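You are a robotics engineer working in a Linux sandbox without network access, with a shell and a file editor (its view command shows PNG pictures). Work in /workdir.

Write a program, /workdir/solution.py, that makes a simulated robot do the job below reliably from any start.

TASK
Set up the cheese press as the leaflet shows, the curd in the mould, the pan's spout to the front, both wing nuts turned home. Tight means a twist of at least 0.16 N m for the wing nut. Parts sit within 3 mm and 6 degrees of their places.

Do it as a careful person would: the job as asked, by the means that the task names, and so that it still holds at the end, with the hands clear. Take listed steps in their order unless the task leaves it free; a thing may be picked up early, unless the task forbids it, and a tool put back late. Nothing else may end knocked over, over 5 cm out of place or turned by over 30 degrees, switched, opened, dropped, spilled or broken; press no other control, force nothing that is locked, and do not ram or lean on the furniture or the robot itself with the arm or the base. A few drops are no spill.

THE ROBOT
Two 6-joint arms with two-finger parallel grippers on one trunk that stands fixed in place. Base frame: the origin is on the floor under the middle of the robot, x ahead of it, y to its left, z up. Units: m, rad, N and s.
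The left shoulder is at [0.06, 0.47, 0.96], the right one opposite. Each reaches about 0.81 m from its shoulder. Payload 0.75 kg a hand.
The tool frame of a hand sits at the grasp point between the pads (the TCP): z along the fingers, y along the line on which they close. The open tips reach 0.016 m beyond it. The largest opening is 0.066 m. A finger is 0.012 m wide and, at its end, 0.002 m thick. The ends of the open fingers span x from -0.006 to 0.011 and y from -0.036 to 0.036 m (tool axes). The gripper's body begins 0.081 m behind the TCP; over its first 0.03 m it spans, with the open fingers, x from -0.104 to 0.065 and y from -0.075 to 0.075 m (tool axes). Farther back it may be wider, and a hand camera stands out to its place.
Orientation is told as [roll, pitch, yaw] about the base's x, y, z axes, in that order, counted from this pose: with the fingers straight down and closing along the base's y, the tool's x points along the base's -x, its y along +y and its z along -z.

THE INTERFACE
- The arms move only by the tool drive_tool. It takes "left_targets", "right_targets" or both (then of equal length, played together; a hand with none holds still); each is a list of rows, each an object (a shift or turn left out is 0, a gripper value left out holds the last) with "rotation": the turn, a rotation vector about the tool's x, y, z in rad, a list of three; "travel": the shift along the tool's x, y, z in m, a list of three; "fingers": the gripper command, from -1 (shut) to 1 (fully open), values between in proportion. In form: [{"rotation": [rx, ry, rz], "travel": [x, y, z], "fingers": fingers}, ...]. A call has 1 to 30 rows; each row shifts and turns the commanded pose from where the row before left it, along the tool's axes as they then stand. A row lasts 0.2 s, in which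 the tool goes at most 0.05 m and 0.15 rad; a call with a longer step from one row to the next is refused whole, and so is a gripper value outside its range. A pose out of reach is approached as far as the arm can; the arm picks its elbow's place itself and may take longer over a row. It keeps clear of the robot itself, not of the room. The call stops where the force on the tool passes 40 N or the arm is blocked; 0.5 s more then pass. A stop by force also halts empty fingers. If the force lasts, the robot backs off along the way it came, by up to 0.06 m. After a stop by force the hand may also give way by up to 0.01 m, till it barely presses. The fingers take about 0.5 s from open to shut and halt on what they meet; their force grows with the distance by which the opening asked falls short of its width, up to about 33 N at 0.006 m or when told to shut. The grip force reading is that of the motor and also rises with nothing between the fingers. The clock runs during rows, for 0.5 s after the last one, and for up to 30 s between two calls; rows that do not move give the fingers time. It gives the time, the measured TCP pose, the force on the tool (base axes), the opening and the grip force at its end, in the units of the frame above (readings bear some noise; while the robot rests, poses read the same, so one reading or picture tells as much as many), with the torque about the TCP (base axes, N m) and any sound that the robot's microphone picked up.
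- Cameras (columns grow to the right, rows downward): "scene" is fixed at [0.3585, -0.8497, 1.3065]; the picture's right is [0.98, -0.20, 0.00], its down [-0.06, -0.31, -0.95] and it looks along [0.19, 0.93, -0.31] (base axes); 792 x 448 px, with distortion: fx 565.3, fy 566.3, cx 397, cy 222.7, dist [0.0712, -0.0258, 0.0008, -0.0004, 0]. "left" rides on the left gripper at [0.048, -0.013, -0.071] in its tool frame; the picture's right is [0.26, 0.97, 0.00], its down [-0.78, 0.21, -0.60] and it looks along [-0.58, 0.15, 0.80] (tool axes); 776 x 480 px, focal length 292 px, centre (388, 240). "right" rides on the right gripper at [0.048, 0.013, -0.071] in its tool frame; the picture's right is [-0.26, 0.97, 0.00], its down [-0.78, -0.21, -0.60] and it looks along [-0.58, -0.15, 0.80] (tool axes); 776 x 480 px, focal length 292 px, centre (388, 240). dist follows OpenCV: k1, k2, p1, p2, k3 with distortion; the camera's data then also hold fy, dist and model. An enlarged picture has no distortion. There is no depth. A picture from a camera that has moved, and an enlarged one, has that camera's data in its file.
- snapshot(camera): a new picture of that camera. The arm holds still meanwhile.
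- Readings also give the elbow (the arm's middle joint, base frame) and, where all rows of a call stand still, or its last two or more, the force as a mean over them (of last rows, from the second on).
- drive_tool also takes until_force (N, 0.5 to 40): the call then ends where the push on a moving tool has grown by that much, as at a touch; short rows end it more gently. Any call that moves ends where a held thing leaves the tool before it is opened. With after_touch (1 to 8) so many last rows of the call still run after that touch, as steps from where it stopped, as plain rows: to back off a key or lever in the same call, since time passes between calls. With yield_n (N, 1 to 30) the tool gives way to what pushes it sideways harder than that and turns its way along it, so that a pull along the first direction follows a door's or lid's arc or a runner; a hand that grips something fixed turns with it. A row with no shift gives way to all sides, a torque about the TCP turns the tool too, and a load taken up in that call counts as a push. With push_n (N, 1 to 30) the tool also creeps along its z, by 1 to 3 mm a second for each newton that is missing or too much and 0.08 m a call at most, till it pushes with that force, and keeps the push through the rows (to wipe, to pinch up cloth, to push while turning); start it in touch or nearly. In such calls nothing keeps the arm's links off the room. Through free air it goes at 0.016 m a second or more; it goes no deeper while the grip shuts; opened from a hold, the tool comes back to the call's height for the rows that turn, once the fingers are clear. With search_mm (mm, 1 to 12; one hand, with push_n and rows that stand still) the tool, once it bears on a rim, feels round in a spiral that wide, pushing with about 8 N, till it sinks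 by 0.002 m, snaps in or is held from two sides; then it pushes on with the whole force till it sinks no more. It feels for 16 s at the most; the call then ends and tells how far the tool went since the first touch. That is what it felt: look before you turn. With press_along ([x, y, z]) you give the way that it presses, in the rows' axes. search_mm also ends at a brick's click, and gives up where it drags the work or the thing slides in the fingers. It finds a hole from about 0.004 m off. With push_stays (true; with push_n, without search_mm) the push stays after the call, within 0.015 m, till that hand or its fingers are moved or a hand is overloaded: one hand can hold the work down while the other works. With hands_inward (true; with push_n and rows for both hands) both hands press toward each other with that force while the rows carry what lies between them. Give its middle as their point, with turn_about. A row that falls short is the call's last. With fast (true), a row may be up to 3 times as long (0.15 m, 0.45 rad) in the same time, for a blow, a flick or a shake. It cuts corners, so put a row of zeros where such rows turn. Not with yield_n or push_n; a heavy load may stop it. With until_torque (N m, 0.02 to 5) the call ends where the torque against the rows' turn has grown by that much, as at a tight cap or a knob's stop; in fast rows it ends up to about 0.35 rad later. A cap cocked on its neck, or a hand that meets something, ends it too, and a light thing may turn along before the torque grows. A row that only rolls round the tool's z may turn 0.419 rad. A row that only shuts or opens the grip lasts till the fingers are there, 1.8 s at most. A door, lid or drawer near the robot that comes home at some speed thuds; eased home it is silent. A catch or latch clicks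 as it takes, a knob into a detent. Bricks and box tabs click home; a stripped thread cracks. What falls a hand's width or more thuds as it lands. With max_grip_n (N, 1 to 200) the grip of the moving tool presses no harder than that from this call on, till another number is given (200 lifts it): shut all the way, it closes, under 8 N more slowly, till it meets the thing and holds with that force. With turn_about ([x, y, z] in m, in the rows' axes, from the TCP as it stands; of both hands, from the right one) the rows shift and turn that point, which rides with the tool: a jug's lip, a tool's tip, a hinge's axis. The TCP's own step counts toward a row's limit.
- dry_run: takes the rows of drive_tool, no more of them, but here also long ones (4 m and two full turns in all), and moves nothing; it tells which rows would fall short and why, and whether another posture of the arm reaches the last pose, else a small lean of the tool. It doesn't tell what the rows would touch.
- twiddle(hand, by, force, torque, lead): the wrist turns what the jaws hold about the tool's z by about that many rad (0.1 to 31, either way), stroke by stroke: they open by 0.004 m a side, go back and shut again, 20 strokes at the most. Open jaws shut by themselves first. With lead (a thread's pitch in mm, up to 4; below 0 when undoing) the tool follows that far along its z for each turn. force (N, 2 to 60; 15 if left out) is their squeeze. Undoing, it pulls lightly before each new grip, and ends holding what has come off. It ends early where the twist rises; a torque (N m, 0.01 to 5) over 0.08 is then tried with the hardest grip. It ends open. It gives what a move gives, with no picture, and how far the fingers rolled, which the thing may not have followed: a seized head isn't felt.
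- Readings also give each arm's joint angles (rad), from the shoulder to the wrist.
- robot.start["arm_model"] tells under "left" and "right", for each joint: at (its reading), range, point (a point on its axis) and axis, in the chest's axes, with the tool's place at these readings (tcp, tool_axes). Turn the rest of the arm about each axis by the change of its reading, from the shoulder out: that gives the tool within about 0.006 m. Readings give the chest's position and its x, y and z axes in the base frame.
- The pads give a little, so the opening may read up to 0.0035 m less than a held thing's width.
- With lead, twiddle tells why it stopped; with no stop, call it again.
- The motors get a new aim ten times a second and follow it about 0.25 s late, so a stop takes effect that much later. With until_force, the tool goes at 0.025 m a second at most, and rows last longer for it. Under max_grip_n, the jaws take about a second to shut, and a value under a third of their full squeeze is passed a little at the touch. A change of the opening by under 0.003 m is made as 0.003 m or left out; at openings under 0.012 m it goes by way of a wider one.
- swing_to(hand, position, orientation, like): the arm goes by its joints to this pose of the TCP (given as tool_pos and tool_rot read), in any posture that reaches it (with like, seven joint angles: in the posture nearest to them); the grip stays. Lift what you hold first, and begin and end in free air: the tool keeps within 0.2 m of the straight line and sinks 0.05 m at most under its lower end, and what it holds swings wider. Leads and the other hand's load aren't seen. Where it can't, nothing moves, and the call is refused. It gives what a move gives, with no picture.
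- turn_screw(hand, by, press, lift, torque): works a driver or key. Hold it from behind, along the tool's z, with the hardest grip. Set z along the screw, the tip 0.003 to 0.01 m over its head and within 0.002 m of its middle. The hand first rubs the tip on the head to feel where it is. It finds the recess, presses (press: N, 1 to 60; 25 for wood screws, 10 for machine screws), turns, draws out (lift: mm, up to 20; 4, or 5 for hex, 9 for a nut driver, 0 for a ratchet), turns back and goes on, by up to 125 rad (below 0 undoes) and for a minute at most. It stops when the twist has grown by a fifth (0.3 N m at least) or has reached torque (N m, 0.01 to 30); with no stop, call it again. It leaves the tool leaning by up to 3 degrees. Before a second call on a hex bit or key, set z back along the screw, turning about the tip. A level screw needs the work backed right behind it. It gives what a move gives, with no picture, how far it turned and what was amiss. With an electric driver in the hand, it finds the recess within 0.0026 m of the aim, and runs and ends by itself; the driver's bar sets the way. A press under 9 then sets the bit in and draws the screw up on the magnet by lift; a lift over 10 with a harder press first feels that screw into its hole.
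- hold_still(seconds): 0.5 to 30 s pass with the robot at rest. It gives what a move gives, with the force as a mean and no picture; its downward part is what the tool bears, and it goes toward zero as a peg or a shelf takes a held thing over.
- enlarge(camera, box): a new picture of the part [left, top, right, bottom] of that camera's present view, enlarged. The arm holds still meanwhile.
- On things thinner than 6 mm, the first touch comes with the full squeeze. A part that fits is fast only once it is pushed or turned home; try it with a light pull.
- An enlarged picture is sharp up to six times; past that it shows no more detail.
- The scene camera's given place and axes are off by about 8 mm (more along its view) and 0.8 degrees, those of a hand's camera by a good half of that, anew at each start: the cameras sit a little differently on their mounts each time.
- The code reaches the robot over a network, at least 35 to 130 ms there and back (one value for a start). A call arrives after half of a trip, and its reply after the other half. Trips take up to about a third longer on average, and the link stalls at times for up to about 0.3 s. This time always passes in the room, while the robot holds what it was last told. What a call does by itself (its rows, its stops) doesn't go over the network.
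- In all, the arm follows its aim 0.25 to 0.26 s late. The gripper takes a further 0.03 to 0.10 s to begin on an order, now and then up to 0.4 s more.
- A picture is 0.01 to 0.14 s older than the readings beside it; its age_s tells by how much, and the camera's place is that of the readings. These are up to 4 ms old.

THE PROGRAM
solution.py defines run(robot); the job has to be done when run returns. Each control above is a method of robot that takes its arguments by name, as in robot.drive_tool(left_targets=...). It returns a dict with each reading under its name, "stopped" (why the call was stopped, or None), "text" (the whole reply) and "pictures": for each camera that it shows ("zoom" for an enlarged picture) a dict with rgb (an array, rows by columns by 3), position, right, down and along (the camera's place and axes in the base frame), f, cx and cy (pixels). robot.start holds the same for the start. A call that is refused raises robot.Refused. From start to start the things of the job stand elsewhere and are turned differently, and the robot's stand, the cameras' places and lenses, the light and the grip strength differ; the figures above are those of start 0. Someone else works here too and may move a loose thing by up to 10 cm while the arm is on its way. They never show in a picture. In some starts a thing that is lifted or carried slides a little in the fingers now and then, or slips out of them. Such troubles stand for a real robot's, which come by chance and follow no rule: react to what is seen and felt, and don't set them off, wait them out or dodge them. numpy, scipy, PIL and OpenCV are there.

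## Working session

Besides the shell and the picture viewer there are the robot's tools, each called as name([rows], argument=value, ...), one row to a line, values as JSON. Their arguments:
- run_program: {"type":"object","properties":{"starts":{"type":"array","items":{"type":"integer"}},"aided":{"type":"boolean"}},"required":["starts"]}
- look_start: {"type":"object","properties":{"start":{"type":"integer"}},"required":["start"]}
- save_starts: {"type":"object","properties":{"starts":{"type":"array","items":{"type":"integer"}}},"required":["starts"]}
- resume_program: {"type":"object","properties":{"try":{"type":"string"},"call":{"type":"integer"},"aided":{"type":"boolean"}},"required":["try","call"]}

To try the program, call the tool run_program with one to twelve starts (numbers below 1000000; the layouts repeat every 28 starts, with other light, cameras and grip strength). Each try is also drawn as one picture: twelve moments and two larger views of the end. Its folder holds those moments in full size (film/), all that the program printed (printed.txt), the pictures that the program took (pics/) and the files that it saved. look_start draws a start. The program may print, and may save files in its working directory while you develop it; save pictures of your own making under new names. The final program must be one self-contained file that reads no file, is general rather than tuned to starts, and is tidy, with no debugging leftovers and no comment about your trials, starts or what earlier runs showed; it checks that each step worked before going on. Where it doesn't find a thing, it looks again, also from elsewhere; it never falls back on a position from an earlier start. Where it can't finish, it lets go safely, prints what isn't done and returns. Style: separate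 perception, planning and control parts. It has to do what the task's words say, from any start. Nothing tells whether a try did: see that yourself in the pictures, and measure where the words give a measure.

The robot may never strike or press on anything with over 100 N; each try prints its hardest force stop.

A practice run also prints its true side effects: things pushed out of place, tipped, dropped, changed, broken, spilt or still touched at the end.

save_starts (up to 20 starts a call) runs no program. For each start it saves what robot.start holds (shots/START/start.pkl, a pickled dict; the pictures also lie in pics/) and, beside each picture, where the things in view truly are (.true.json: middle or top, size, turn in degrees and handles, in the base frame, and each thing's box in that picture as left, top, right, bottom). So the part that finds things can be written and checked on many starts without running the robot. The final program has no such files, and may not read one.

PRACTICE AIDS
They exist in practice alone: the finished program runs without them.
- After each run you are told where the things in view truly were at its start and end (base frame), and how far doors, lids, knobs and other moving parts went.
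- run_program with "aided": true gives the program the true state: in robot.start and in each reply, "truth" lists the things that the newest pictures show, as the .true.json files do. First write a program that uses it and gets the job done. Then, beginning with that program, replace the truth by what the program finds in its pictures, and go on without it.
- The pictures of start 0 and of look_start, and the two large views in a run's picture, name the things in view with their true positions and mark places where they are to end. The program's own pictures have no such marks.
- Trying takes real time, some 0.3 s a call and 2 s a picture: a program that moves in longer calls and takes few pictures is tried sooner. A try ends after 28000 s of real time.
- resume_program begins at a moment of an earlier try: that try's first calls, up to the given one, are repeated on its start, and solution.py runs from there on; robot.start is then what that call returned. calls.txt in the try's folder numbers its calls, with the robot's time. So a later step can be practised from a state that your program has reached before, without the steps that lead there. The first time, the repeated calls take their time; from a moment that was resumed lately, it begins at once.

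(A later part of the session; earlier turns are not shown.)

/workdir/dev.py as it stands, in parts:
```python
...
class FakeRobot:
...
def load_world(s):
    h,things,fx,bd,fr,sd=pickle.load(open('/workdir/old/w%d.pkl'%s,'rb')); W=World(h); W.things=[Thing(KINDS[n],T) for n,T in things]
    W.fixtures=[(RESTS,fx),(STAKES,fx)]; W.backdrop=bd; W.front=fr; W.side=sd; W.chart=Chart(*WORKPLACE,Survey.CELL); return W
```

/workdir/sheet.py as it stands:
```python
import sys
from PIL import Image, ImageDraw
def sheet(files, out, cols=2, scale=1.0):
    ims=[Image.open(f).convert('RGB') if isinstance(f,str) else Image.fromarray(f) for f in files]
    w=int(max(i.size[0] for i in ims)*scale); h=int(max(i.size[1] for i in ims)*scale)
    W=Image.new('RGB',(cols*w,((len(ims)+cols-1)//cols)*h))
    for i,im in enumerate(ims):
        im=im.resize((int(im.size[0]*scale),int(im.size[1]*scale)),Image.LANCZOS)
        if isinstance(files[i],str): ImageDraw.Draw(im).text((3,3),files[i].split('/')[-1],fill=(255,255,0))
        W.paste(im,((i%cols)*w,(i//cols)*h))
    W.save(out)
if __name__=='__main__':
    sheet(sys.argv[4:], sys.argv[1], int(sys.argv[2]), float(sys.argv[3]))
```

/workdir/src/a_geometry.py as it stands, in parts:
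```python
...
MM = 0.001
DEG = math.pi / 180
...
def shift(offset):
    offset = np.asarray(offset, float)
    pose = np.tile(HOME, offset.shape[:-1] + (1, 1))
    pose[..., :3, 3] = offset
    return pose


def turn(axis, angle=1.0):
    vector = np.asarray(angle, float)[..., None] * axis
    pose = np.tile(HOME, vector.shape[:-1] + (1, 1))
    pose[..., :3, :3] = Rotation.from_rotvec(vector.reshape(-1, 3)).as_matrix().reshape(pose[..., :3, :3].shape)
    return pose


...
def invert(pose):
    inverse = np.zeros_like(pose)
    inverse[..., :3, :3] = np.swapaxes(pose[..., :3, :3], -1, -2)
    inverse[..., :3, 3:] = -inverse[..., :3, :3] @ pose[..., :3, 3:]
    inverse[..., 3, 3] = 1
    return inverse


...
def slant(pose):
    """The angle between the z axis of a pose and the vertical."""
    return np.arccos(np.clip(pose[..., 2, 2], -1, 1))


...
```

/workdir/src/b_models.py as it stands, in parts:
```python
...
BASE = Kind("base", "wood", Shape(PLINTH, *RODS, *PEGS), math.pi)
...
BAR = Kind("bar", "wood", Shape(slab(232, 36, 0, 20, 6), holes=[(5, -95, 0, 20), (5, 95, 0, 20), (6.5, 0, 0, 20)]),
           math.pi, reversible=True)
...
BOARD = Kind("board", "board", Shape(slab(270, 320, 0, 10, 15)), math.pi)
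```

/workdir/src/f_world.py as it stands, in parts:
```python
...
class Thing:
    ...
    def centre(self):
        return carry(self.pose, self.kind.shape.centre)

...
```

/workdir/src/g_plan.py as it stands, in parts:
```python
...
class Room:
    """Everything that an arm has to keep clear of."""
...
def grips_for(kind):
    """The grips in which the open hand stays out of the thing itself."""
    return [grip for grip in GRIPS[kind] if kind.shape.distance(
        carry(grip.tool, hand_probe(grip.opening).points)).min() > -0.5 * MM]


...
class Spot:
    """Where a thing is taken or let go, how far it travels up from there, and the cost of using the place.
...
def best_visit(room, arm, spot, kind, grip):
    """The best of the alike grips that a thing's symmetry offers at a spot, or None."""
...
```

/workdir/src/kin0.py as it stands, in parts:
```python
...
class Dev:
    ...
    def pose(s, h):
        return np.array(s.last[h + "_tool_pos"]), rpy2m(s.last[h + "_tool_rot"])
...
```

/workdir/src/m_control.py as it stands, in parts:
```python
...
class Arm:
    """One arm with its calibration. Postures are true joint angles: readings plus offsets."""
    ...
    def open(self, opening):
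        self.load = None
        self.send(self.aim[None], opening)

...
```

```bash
        if not measure_thing(self.world, [arm.close_up(thing.corners)], thing, doubt(1, 0.7, 2, 3), 3):
            raise Lost(thing)
        arm.settle(thing.pose @ grip.tool, 1.2 * MM)
        arm.shut(CURD_GRIP if thing.kind is CURD else 200)
        if not arm.grips(grip.width):
            arm.open(grip.opening)
            arm.glide(arm.tool @ shift(-APPROACH * Z))
            raise Lost(thing)
        for giver in self.arms:
            if giver.load:
                self.let_go(giver, giver.load.width + FINGER_PLAY)
                self.go(giver, self.PARK * giver.mirror)
        held = invert(arm.tool) @ thing.pose
        arm.load = Load(thing, shift(-carry(held, place_of(grip.tool))[1] * Y) @ held, grip.width)
        arm.glide(shift(visit.spot.rise * Z) @ arm.tool)
        self.check_load(arm)

    def check_load(self, arm, also=()):
        """Measures how the held thing sits in the fingers, in a picture that also shows some other points.

        The squeezed curd is out of shape, so it is only felt.
        """
        load, shape = arm.load, arm.load.thing.kind.shape
        shot = arm.close_up(np.array([*carry(arm.tool @ load.pose, shape.corners), *also]))
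        seen = arm.grips(load.width) and (load.thing.kind is CURD or measure_load(shot, load))
        load.thing.pose = arm.tool @ load.pose
        if not seen:
            raise Lost(load.thing)
        shot.blockers.append(load.thing.body)
        return shot

    def let_go(self, arm, opening):
        arm.open(opening)
        arm.glide(arm.tool @ shift(-APPROACH * Z))

    def put_down(self, visit):
        arm, load = visit.arm, visit.arm.load
        thing, pose = load.thing, visit.spot.pose @ visit.grip.tool @ load.pose
        self.travel(arm, arm.posture(shift(visit.spot.rise * Z) @ pose @ invert(load.pose)))
        if thing not in self.lost:
            self.check_load(arm)
        arm.settle(shift(6 * MM * Z) @ pose @ invert(load.pose), 1.5 * MM)
        arm.glide(shift(-0.5 * MM * Z) @ pose @ invert(load.pose), 0.03)
        thing.pose = pose
        self.let_go(arm, visit.grip.opening)
        if not measure_thing(self.world, [arm.close_up(thing.corners, 1.6)], thing, doubt(3, 1, 4, 6), 8):
            raise Lost(thing)

    def hand_over(self, giving, taking):
        giver = giving.arm
        self.travel(giver, giver.posture(giving.spot.pose @ giving.grip.tool))
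        self.check_load(giver)
        self.take(giver.load.thing, taking)

    def bring(self, thing, goals, rise=0.03):
        """Takes a thing, by way of other places if need be; returns the visit that puts it at a goal."""
        for _ in range(12):
            visits = plan_transfer(self.world, self.arms, thing, goals, rise)
            if not visits[0].arm.load:
                self.take(thing, visits[0])
            elif visits[0].spot.final:
                return visits[0]
            elif visits[0].spot.giver:
                self.hand_over(*visits[:2])
            else:
                self.put_down(visits[0])
                rise = 0.03
        raise Trouble(f"the {thing.kind.name} could not be taken")

    def set_aside(self, thing, keep_out=()):
        spots = stagings(self.world, thing, keep_out)
        self.put_down(self.bring(thing, [Spot(spot.pose, cost=spot.cost, final=True) for spot in spots[:300]]))

    # Moving the base

    def drag(self, pull):
        arm, world = pull.arm, self.world
        self.travel(arm, arm.posture(world.base.pose @ pull.grip @ shift(-APPROACH * Z)), ROD_OPENING)
        if not measure_press(world, [arm.snapshot()], doubt(4, 1, 0, 2), 8):
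            raise Lost(world.base)
        arm.settle(world.base.pose @ pull.grip, 1.5 * MM)
        arm.shut()
        start = arm.tool
        arm.glide(shift(pull.travel + DRAG_LAG * unit(pull.travel)) @ start, 0.04)
        arm.relax()
        world.move_press(dragged(world.base.pose, pull.rod, (place_of(arm.tool) - place_of(start))[None] * [1, 1, 0])[0, -1])
        self.let_go(arm, ROD_OPENING)
        if not measure_press(world, [arm.snapshot()], doubt(4, 1, 0, 5), 14):
            raise Lost(world.base)

    def place_base(self):
        """Clears the way and slides the base to where the arms can work on it."""
        world = self.world
        for _ in range(3):
            goal = plan_workplace(world, self.arms)
            if misplacement(world.base.pose, goal) < 0.012:
                return
            way = swept_by_base(world.base.pose, goal)
            for thing in world.things:
                if thing.kind not in (BASE, BOARD) and min(Placed(*body).distance(thing.corners).min() for body in way) < 0:
                    self.set_aside(thing, way)
            for _ in range(12):
                if misplacement(world.base.pose, goal) < 0.012:
                    return
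                pull = plan_pull(world, self.arms, goal)
                if not pull:
                    break
                self.drag(pull)

    # Seating a part

    def sight_seat(self, step, shots):
        """Measures the press from all pictures, then the guide's place across the last view."""
        world, marks = self.world, step.landmarks(self.world)
        if not measure_press(world, shots, doubt(2, 1.5, 0, 1), 8 if len(shots) < 3 else 3):
            raise Lost(world.base)
        if step.guide is not BASE:
            guide = next(part for part in world.press if part.kind is step.guide)
            measure_thing(world, shots[-2:], guide, doubt(0.7, 0.5, 0, 0), 2)
        elif step.x:
            along = marks[0] - shots[-1].eye
            measure_press(world, shots[-1:], np.array([0, 1, 1, 0, 0, 0]) * MM, 2,
                          shift(marks[0]) @ turn(Z, math.atan2(along[1], along[0])))

    def insert(self, step, visit):
        """Lines the held part up with its guide, lowers it and lets it go."""
        arm, world = visit.arm, self.world
        load, shape = arm.load, step.kind.shape
        spot = invert(step.place(world)) @ visit.spot.pose @ visit.grip.tool @ load.pose
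        release = place_of(invert(step.place(world)) @ visit.spot.pose)[2]
        entry = (step.entry - step.height) * MM

        def wanted(height):
            return step.place(world) @ shift((height - release) * Z) @ spot

        def tool_at(height):
            return wanted(height) @ invert(load.pose)

        def off_by(height):
            return load.thing.corners - carry(wanted(height), shape.corners)

        shots = []
        for posture in plan_sightings(self.room(arm), arm, tool_at(entry + 0.016), step.landmarks(world)):
            self.travel(arm, posture)
            shots.append(self.check_load(arm, step.landmarks(world)))
            self.sight_seat(step, shots)
        if norm(carry(visit.grip.tool @ load.pose, shape.centre) - shape.centre) > 5 * MM:
            raise Trouble(f"the {step.kind.name} has slid in the fingers")
        self.travel(arm, arm.posture(tool_at(entry + 0.016)))
        for attempt in range(7):
            aside = 1.5 * MM * turn(Z, attempt * 2.4)[:3, 0] * (attempt > 1)
            for _ in range(3):
                arm.settle(shift(aside) @ tool_at(entry + 4 * MM))
                self.sight_seat(step, [*shots, self.check_load(arm, step.landmarks(world))])
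                if norm((off_by(entry) - aside)[:, :2], axis=1).mean() < 0.9 * MM:
                    break
            depth = max(entry - 8 * MM, release)
            arm.glide(shift(aside) @ tool_at(depth), 0.02)
            self.check_load(arm)
            if off_by(depth)[:, 2].max() < 3 * MM:
                break
            arm.glide(shift(0.012 * Z) @ arm.tool)
        else:
            raise Trouble(f"the {step.kind.name} does not go in")
        arm.glide(tool_at(release - (0.5 * MM if release < MM else 0)), 0.04)
        load.thing.pose = wanted(0)
        self.let_go(arm, visit.grip.opening)
        self.check_seat(step, load.thing, arm.close_up(load.thing.corners, 1.5))

    def check_seat(self, step, thing, shot):
        seat = thing.pose
        if not measure_thing(self.world, [shot], thing, doubt(1.5, 2, 2, 3), 5):
            raise Lost(thing)
        off = difference(seat, thing.pose)
        if abs(off[:3]).max() > 3 * MM or norm(off[3:5]) > 5 * DEG:
            raise Trouble(f"the {step.kind.name} does not sit right")
        thing.pose = seat @ nudge(off * [1, 1, 0, 0, 0, 1])
        self.world.seated[step] = thing

    def fit(self, step):
        world, seat = self.world, step.place(self.world)
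        thing = min((thing for thing in world.all(step.kind) if thing not in world.press),
                    key=lambda thing: norm(thing.centre - place_of(seat)) - any(
                        arm.load and arm.load.thing is thing for arm in self.arms))
        above = place_of(seat)[2] + (step.entry + 16 - step.height) * MM - thing.corners[:, 2].min()
        on_guide = norm((thing.centre - carry(seat, step.kind.shape.centre))[:2]) < 0.02
        self.insert(step, self.bring(thing, step.goals(seat), max(0.03, above * on_guide)))

    # Turning a nut

    def stroke(self, arm, nut, lean, last):
        """Grips a nut by its hub or by its wing tips and turns it clockwise until the hand has the last bearing."""
        world = self.world

        def grip():
            sweep = (heading(nut.pose) - last - 10 * DEG) % (90 * DEG) + 10 * DEG
            by_hub = abs(wrap(last + sweep - heading(nut.pose), math.pi)) < 45 * DEG
            return place_of(nut.pose) + (HUB_HEIGHT if by_hub else WING_HEIGHT) * Z, last + sweep, 18 * MM if by_hub else 46 * MM

        def arc(point, start, end):
            return arm.posture(stroke_tools(point, np.linspace(start, end, 12)[1:], np.full(11, lean)))

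        point, first, width = grip()
        arm.follow([arc(point, first + wrap(heading(arm.tool, 1) - math.pi / 2 - first), first)], 0.2, rest=1)
        before = nut.pose
        if not measure_thing(world, [arm.close_up(nut.corners, 1.5)], nut, doubt(1.5, 0.7, 0, 8), 4):
            raise Lost(world.base)
        pose = nut.pose
        world.move_press(shift((place_of(pose) - place_of(before)) * [1, 1, 0]) @ world.base.pose)
        nut.pose = pose
        point, first = point + place_of(pose) - place_of(before), first + wrap(heading(pose) - heading(before))
        arm.settle(stroke_tools(point, first, lean), 1.2 * MM)
        arm.shut()
        if not arm.grips(width):
            arm.open(STROKE_OPENING)
            raise Trouble("the nut was not gripped")
        arm.follow([arc(point, first, last)], 0.1, rest=2)
        nut.pose = nut.pose @ turn(Z, last - first) @ shift(PITCH * (last - first) / (2 * math.pi) * Z)
        arm.open(STROKE_OPENING)

    def reach_nut(self, nut):
        arm, lean, last = plan_strokes(Room(self.world, self.arms, [nut]), self.arms, nut.pose)
        tool = stroke_tools(place_of(nut.pose) + WING_HEIGHT * Z, last + 45 * DEG, lean)
        self.travel(arm, arm.posture(tool @ shift(-APPROACH * Z)), STROKE_OPENING)
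        if not measure_press(self.world, [arm.snapshot()], doubt(3, 1, 0, 2), 8):
            raise Lost(self.world.base)
        arm.glide(stroke_tools(place_of(nut.pose) + WING_HEIGHT * Z, last + 45 * DEG, lean))
        return arm, lean, last

    # Mishaps

    def recover(self):
        """Gets the hands free and finds what was lost."""
        for arm in self.arms:
            if arm.load and not arm.grips(arm.load.width):
                self.lost += [arm.load.thing] * (arm.load.thing not in self.lost)
                arm.open(arm.load.width + FINGER_PLAY)
            elif arm.load and self.lost:
                self.set_aside(arm.load.thing)
        while self.lost:
            self.find_again(self.lost[-1])
            self.lost.pop()

    def persist(self, task, *arguments):
        """Does a task; after a mishap it sorts things out and tries again."""
        for tries_left in reversed(range(8)):
            try:
                self.recover()
                return task(*arguments)
            except Trouble as trouble:
                if isinstance(trouble, Lost) and trouble.thing not in self.lost:
                    self.lost.append(trouble.thing)
                if not tries_left:
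                    raise
E
python3 - <<'E'
from ed import *
sub('src/m_control.py','''    def snapshot(self):''','''    def grips(self, width):
        """Whether the opening is that of a thing so wide, which may give a little."""
        return max(0.7 * MM, 0.8 * width - 2 * MM) < self.opening < width + 5 * MM

    def snapshot(self):''')
sub('src/h_press.py','HUB_HEIGHT, WING_HEIGHT, NUT_TRAVEL = 10.5 * MM, 18.5 * MM, 9.5 * MM','HUB_HEIGHT, WING_HEIGHT, NUT_TRAVEL, PITCH = 10.5 * MM, 18.5 * MM, 9.5 * MM, 1.25 * MM')
sub('src/h_press.py','ROD_OPENING = 0.036','DRAG_LAG, ROD_OPENING = 6 * MM, 36 * MM')
sub('src/h_press.py','return poses[costs.argmin()], costs.min()','return poses[costs.argmin()]')
sub('src/g_plan.py','FINGER_PLAY = 14 * MM','FINGER_PLAY, CURD_GRIP = 14 * MM, 4')
sub('exp/harness.txt','plan_drag','plan_pull')
sub('exp/harness.txt',"caller = _sys._getframe(1).f_code.co_name\n","caller = _sys._getframe(1).f_code.co_name\n    if caller == 'seek_pose' and _fit is _fit0: return new, support\n")
between('exp/harness.txt','_fit = fit_pose','    if caller not in','''_fit0, _seek0 = fit_pose, seek_pose
def fit_pose(*a, **k): return _logged(_fit0, *a, **k)
def seek_pose(*a, **k): return _logged(_seek0, *a, **k)
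def _logged(_fit, views, shape, pose, spread, reaches, pivot=None, others=()):
    new, support = _fit(views, shape, pose, spread, reaches, pivot, others)
    caller = _sys._getframe(2).f_code.co_name
    if caller == 'seek_pose': return new, support
''')
sub('exp/harness.txt',"    if isinstance(x, Arm): return x.side\n","    if isinstance(x, Arm): return x.side\n    if isinstance(x, Pull): return '<%s rod %d %s>' % (x.arm.side, x.rod * 1e3, (x.travel[:2] * 1e3).round())\n")
sub('exp/harness.txt',"' FINAL' if x.spot.final else '')","' FINAL' if x.spot.final else ' AIR' if x.spot.giver else '')")
sub('mk.py',"fit recover turn_nut tighten look_round hand_over press_down inspect","fit set_aside turn_nut tighten look_round hand_over press_down inspect")
E
cat > exp/f1.py <<'E'
def main(w):
    if not w.world.seated:
        w.persist(w.find_front)
        w.persist(w.place_base)
    for step in STEPS:
        if step not in w.world.seated: w.persist(w.fit, step)
    checkpoint('end')
E
python3 - <<'E'
from ed import *
sub('t27.py','goal,c=plan_workplace(W,arms)','goal,c=plan_workplace(W,arms),0')
sub('t27.py','''                if i%2==0:
                    P=plan_path(Room(W,arms),a,a.posture(T@shift(-APPROACH*Z)),travel_probe(v.grip.opening))
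                    a.reading=a.posture(shift(v.spot.rise*Z)@T)
                else:
                    P=plan_path(Room(W,arms,[t]),a,a.posture(shift(v.spot.rise*Z)@T),travel_probe(v.grip.width,Load(t,invert(v.grip.tool),v.grip.width)))
                    a.reading=a.posture(T@shift(-APPROACH*Z)); t.pose=v.spot.pose''','''                for o in arms:
                    if o is not a and abs(o.q-PARK*o.mirror).max()>.03: plan_path(Room(W,arms),o,PARK*o.mirror); o.reading=PARK*o.mirror
                if i%2==0:
                    a.opening=v.grip.opening; P=plan_path(Room(W,arms),a,a.posture(T@shift(-APPROACH*Z)))
                    a.reading=a.posture(shift(v.spot.rise*Z)@T)
                else:
                    a.opening=v.grip.width; a.load=Load(t,invert(v.grip.tool),v.grip.width); goal=shift(v.spot.rise*Z)@T
                    try:
                        if v.spot.final:
                            for q in plan_sightings(Room(W,arms,[t]),a,goal,step.landmarks(W)): plan_path(Room(W,arms,[t]),a,q); a.reading=q
                        P=plan_path(Room(W,arms,[t]),a,a.posture(goal))
                    finally: a.load=None
                    a.opening=v.grip.opening; a.reading=a.posture(T@shift(-APPROACH*Z)); t.pose=v.spot.pose''')
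sub('t27.py',"+(' d%d'%","+(' AIR' if v.spot.giver else '')+(' d%d'%")
sub('t27.py',"t.pose=seat; done.append(t)","t.pose=seat; done.append(t); W.seated[step]=t")
E
(python3 t27.py 0 5 13 > /tmp/p0.txt 2>&1 &) ; timeout 280 python3 t27.py 6 3 > /tmp/p1.txt 2>&1; cat /tmp/p0.txt /tmp/p1.txt | cut -c1-150
```

```text
== 0 base [0.56 0.15] -113 -> [0.48 0.13] -98 cost 0.0 front 0.37 10s
  drags ['l100', 'l30'] left 4 19s
   pan ['l l40 c0.0', 'l l40 c0.5'] [2, 3] 0+10s
   grid ['l l40 c0.0', 'l l40 c0.1'] [4, 2] 0+6s
   mould ['l l19 c0.0', 'l l20 c0.1'] [3, 1] 0+4s
   curd ['l l29 c0.0', 'l l30 c0.1 d35'] [4, 2] 7+2s
   follower ['l l29 c0.0', 'l l30 c0.1'] [3, 1] 0+2s
   pusher ['l l49 c0.4', 'l l50 c0.0'] [2, 2] 0+2s
   TROUBLE bar no way to bring the bar to its place 4s
   spring ['l l59 c1.6', 'l l60 c0.0'] [3, 1] 0+2s
   spring ['r l-26 c0.0', 'r l70 c0.3'] [2, 1] 0+1s
   washer ['r l10 c0.0', 'r l9@(41,-3) c0.5', 'l l40@(41,-3) c0.1', 'l l40 c0.0'] [1, 3, 2, 1] 16+5s
   washer ['r l20 c0.0', 'r l20@(40,-7) c0.0', 'l l50@(40,-7) c0.1', 'l l50 c0.1'] [1, 1, 2, 1] 18+2s
   nut ['r l1 c0.0', 'r l0@(47,-10) c1.1', 'l l49@(47,-10) c0.3', 'l l-40 c0.1'] [2, 1, 4, 1] 1+4s
   nut ['r l60 c0.3', 'r l60 c0.4'] [2, 1] 0+1s
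   strokes left 45.0 280.0 0.0
   strokes left 65.0 260.0 0.5
== 5 base [0.53 0.13] -83 -> [0.41 0.13] -83 cost 0.0 front 0.32 10s
  drags ['l100', 'l100'] left 9 8s
   pan ['l l40 c0.4', 'l l40 c0.0'] [2, 1] 1+6s
   grid ['l l0 c0.3', 'l l0 c0.7'] [4, 1] 3+4s
   mould ['l l9 c0.0', 'l l10 c0.0'] [4, 3] 0+3s
   curd ['l l29 c0.0', 'l l30 c0.1 d35'] [4, 2] 15+2s
   follower ['l l10 c0.0', 'l l10 c0.0'] [3, 2] 0+2s
   pusher ['r l69 c0.8', 'r l70 c0.1'] [2, 1] 0+4s
   bar ['r l43 c0.8', 'r l40@(35,-12) c0.0 AIR', 'l l70@(35,-12) c0.1 AIR', 'l l70 c0.8'] [3, 1, 2, 2] 4+2s
   spring ['l l29 c0.0', 'l l30 c0.0'] [5, 1] 0+2s
   spring ['r l60 c0.1', 'r l59 c0.1'] [2, 1] 0+1s
== 6 base [0.58 0.16] 178 -> [0.44 0.16] -151 cost 0.0 front 0.29 12s
  clear grid ['l l10 c0.0', 'l l9 c0.0 d0'] 2s
  clear pusher ['l l42 c0.9', 'l l-50 c0.1'] 3s
  drags ['l99', 'l59', 'l45'] left 8 22s
   pan ['l l-8 c0.0', 'l l-10 c0.1'] [2, 2] 0+2s
   grid ['l l9 c0.0', 'l l10 c0.1 d5'] [1, 3] 1+4s
   mould ['l l10 c0.0', 'l l10 c0.0'] [3, 3] 0+5s
   curd ['l l20 c0.0', 'l l20 c0.1 d35'] [3, 1] 13+2s
   follower ['l l5 c0.0', 'l l10 c0.1'] [2, 2] 0+1s
   pusher ['l l20 c0.0', 'l l20 c0.1'] [3, 1] 0+2s
   bar ['r l30 c0.2', 'r l29@(44,-8) c0.0', 'l l59@(44,-8) c0.6', 'l l60 c0.7 d15'] [2, 3, 3, 2] 4+3s
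   spring ['r l10 c0.0', 'r l9@(39,-7) c0.0', 'l l40@(39,-7) c0.0', 'l l40 c0.1'] [2, 2, 2, 1] 2+2s
   spring ['r l60 c0.8', 'r l60 c1.1'] [2, 2] 0+1s
   washer ['r l0 c0.3', 'r l0@(36,-9) c0.0', 'l l40@(36,-9) c0.0', 'l l40 c0.0'] [1, 1, 4, 1] 30+3s
   washer ['r l59 c0.2', 'r l60 c0.6'] [2, 2] 0+1s
   nut ['r l49 c0.1', 'r l-39@(37,-6) c0.1', 'l l40@(37,-6) c0.0', 'l l40 c0.1'] [2, 3, 4, 1] 1+3s
   nut ['r l60 c0.2', 'r l60 c1.0'] [2, 1] 0+1s
   strokes left 55.0 280.0 0.0
   strokes left 45.0 260.0 0.0
== 3 base [ 0.51 -0.04] -90 -> [ 0.39 -0.02] -90 cost 0.0 front 0.28 9s
  drags ['l100', 'r100'] left 9 8s
   pan ['l l-30 c0.1', 'l l-29 c0.3'] [2, 1] 0+7s
   grid ['l l9 c0.0', 'l l9@(39,65) c0.0', 'l l30@(39,65) c0.1', 'l l30 c0.2 d5'] [3, 2, 2, 1] 3+10s
   mould ['l l30 c0.0', 'l l30 c0.2'] [3, 3] 0+5s
   curd ['l l-40 c0.0', 'l l-39 c0.4 d35'] [3, 2] 6+3s
   follower ['l l39 c0.1', 'l l40 c0.2'] [4, 1] 0+5s
   pusher ['r l30 c0.0', 'r l30 c0.5'] [2, 1] 0+2s
   bar ['r l-40 c0.1', 'r l-39 c1.2 d10'] [3, 2] 0+1s
   spring ['r l59 c0.2', 'r l59 c0.2'] [4, 1] 0+1s
   spring ['r l30 c0.0', 'r l30 c0.0'] [4, 1] 0+1s
   washer ['r l50 c1.1', 'r l50 c1.0'] [3, 2] 1+1s
   washer ['r l30 c0.2', 'r l30 c0.0'] [3, 2] 0+1s
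   nut ['r l-29 c0.0', 'r l59 c0.1'] [3, 1] 0+2s
   nut ['r l1 c0.3', 'r l-89 c0.2'] [3, 1] 0+3s
   strokes left 55.0 260.0 0.0
   strokes right 45.0 0.0 0.0
```

```bash
cd /workdir && pkill -f t27.py; cat > t31.py <<'E'
exec(open('dev.py').read())
for s in range(28):
    W=load_world(s); rb=FakeRobot(s); arms=[Arm(rb,k) for k in ('right','left')]; o=[]
    for t in W.things:
        if t.kind in (BASE,BOARD): continue
        room=Room(W,arms,[t]); c=[]
        for phi in ((0,12,-12,18,-18) if t.kind is BAR else (0,)):
            C=shift(t.kind.shape.centre); sp=Spot(shift((abs(phi)>12)*2*MM*Z)@t.pose@C@turn(X,phi*DEG)@invert(C)); best=np.inf
            for a in arms:
                for g in grips_for(t.kind):
                    v=best_visit(room,a,sp,t.kind,g)
                    if v: best=min(best,v.cost+g.cost)
                    if best<.8: break
                if best<.8: break
            c.append(best)
            if best<.8: break
        if c[0]>1.2: o.append('%s%s t%d %s'%(t.kind.name,t.centre[:2],slant(t.pose)/DEG,np.round(c,1)))
    print(s,'front %.2f'%W.front,o,flush=True)
E
python3 t31.py
```

```text
0 front 0.37 ['bar[ 0.64 -0.2 ] t0 [inf inf 0.8]']
1 front 0.28 []
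2 front 0.28 []
3 front 0.28 []
4 front 0.27 []
5 front 0.32 []
6 front 0.29 []
7 front 0.28 []
8 front 0.28 []
9 front 0.27 []
10 front 0.28 ['nut[ 0.35 -0.37] t92 [inf]']
11 front 0.33 ['grid[0.67 0.33] t7 [3.1]']
12 front 0.28 []
13 front 0.33 ['nut[ 0.45 -0.37] t94 [inf]']
14 front 0.38 ['grid[0.68 0.11] t0 [3.4]', 'bar[ 0.63 -0.41] t0 [inf inf 0.3]', 'pusher[ 0.7  -0.19] t89 [inf]']
15 front 0.32 []
16 front 0.28 []
17 front 0.27 []
18 front 0.28 []
19 front 0.38 ['bar[ 0.64 -0.25] t0 [1.4 inf 0.7]', 'spring[ 0.7  -0.13] t0 [1.3]']
20 front 0.28 []
21 front 0.28 []
22 front 0.28 []
23 front 0.28 ['nut[ 0.38 -0.24] t91 [1.3]']
24 front 0.28 []
25 front 0.28 []
26 front 0.33 ['grid[0.64 0.16] t0 [3.1]']
27 front 0.28 []
```

```bash
cd /workdir && ls && wc -l src/*.py && free -m
```

```text
__pycache__
ba.py
calall.py
dev.py
ed.py
exp
m1.py
m2.py
m3.py
m4.py
m5.py
m6.py
mk.py
mk.sh
mkcal.py
old
pics
runs
sheet.py
shots
solution.py
src
start0
sv.py
t1.py
t10.py
t11.py
t12.py
t13.py
t14.py
t15.py
t16.py
t17.py
t18.py
t19.py
t2.py
t20.py
t21.py
t22.py
t23.py
t24.py
t25.py
t26.py
t27.py
t28.py
t29.py
t3.py
t30.py
t31.py
t4.py
t5.py
t6.py
t7.py
t8.py
t9.py
truth_all.txt
util.py
   332 src/a_geometry.py
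   100 src/b_models.py
   176 src/c_vision.py
   146 src/d_calibration.py
    86 src/e_search.py
   217 src/f_world.py
   415 src/g_plan.py
   210 src/h_press.py
   109 src/kin0.py
   161 src/m_control.py
   405 src/n_skills.py
    12 src/z_job.py
  2369 total
               total        used        free      shared  buff/cache   available
Mem:            3984         301        3535          13         368        3683
Swap:              0           0           0
```

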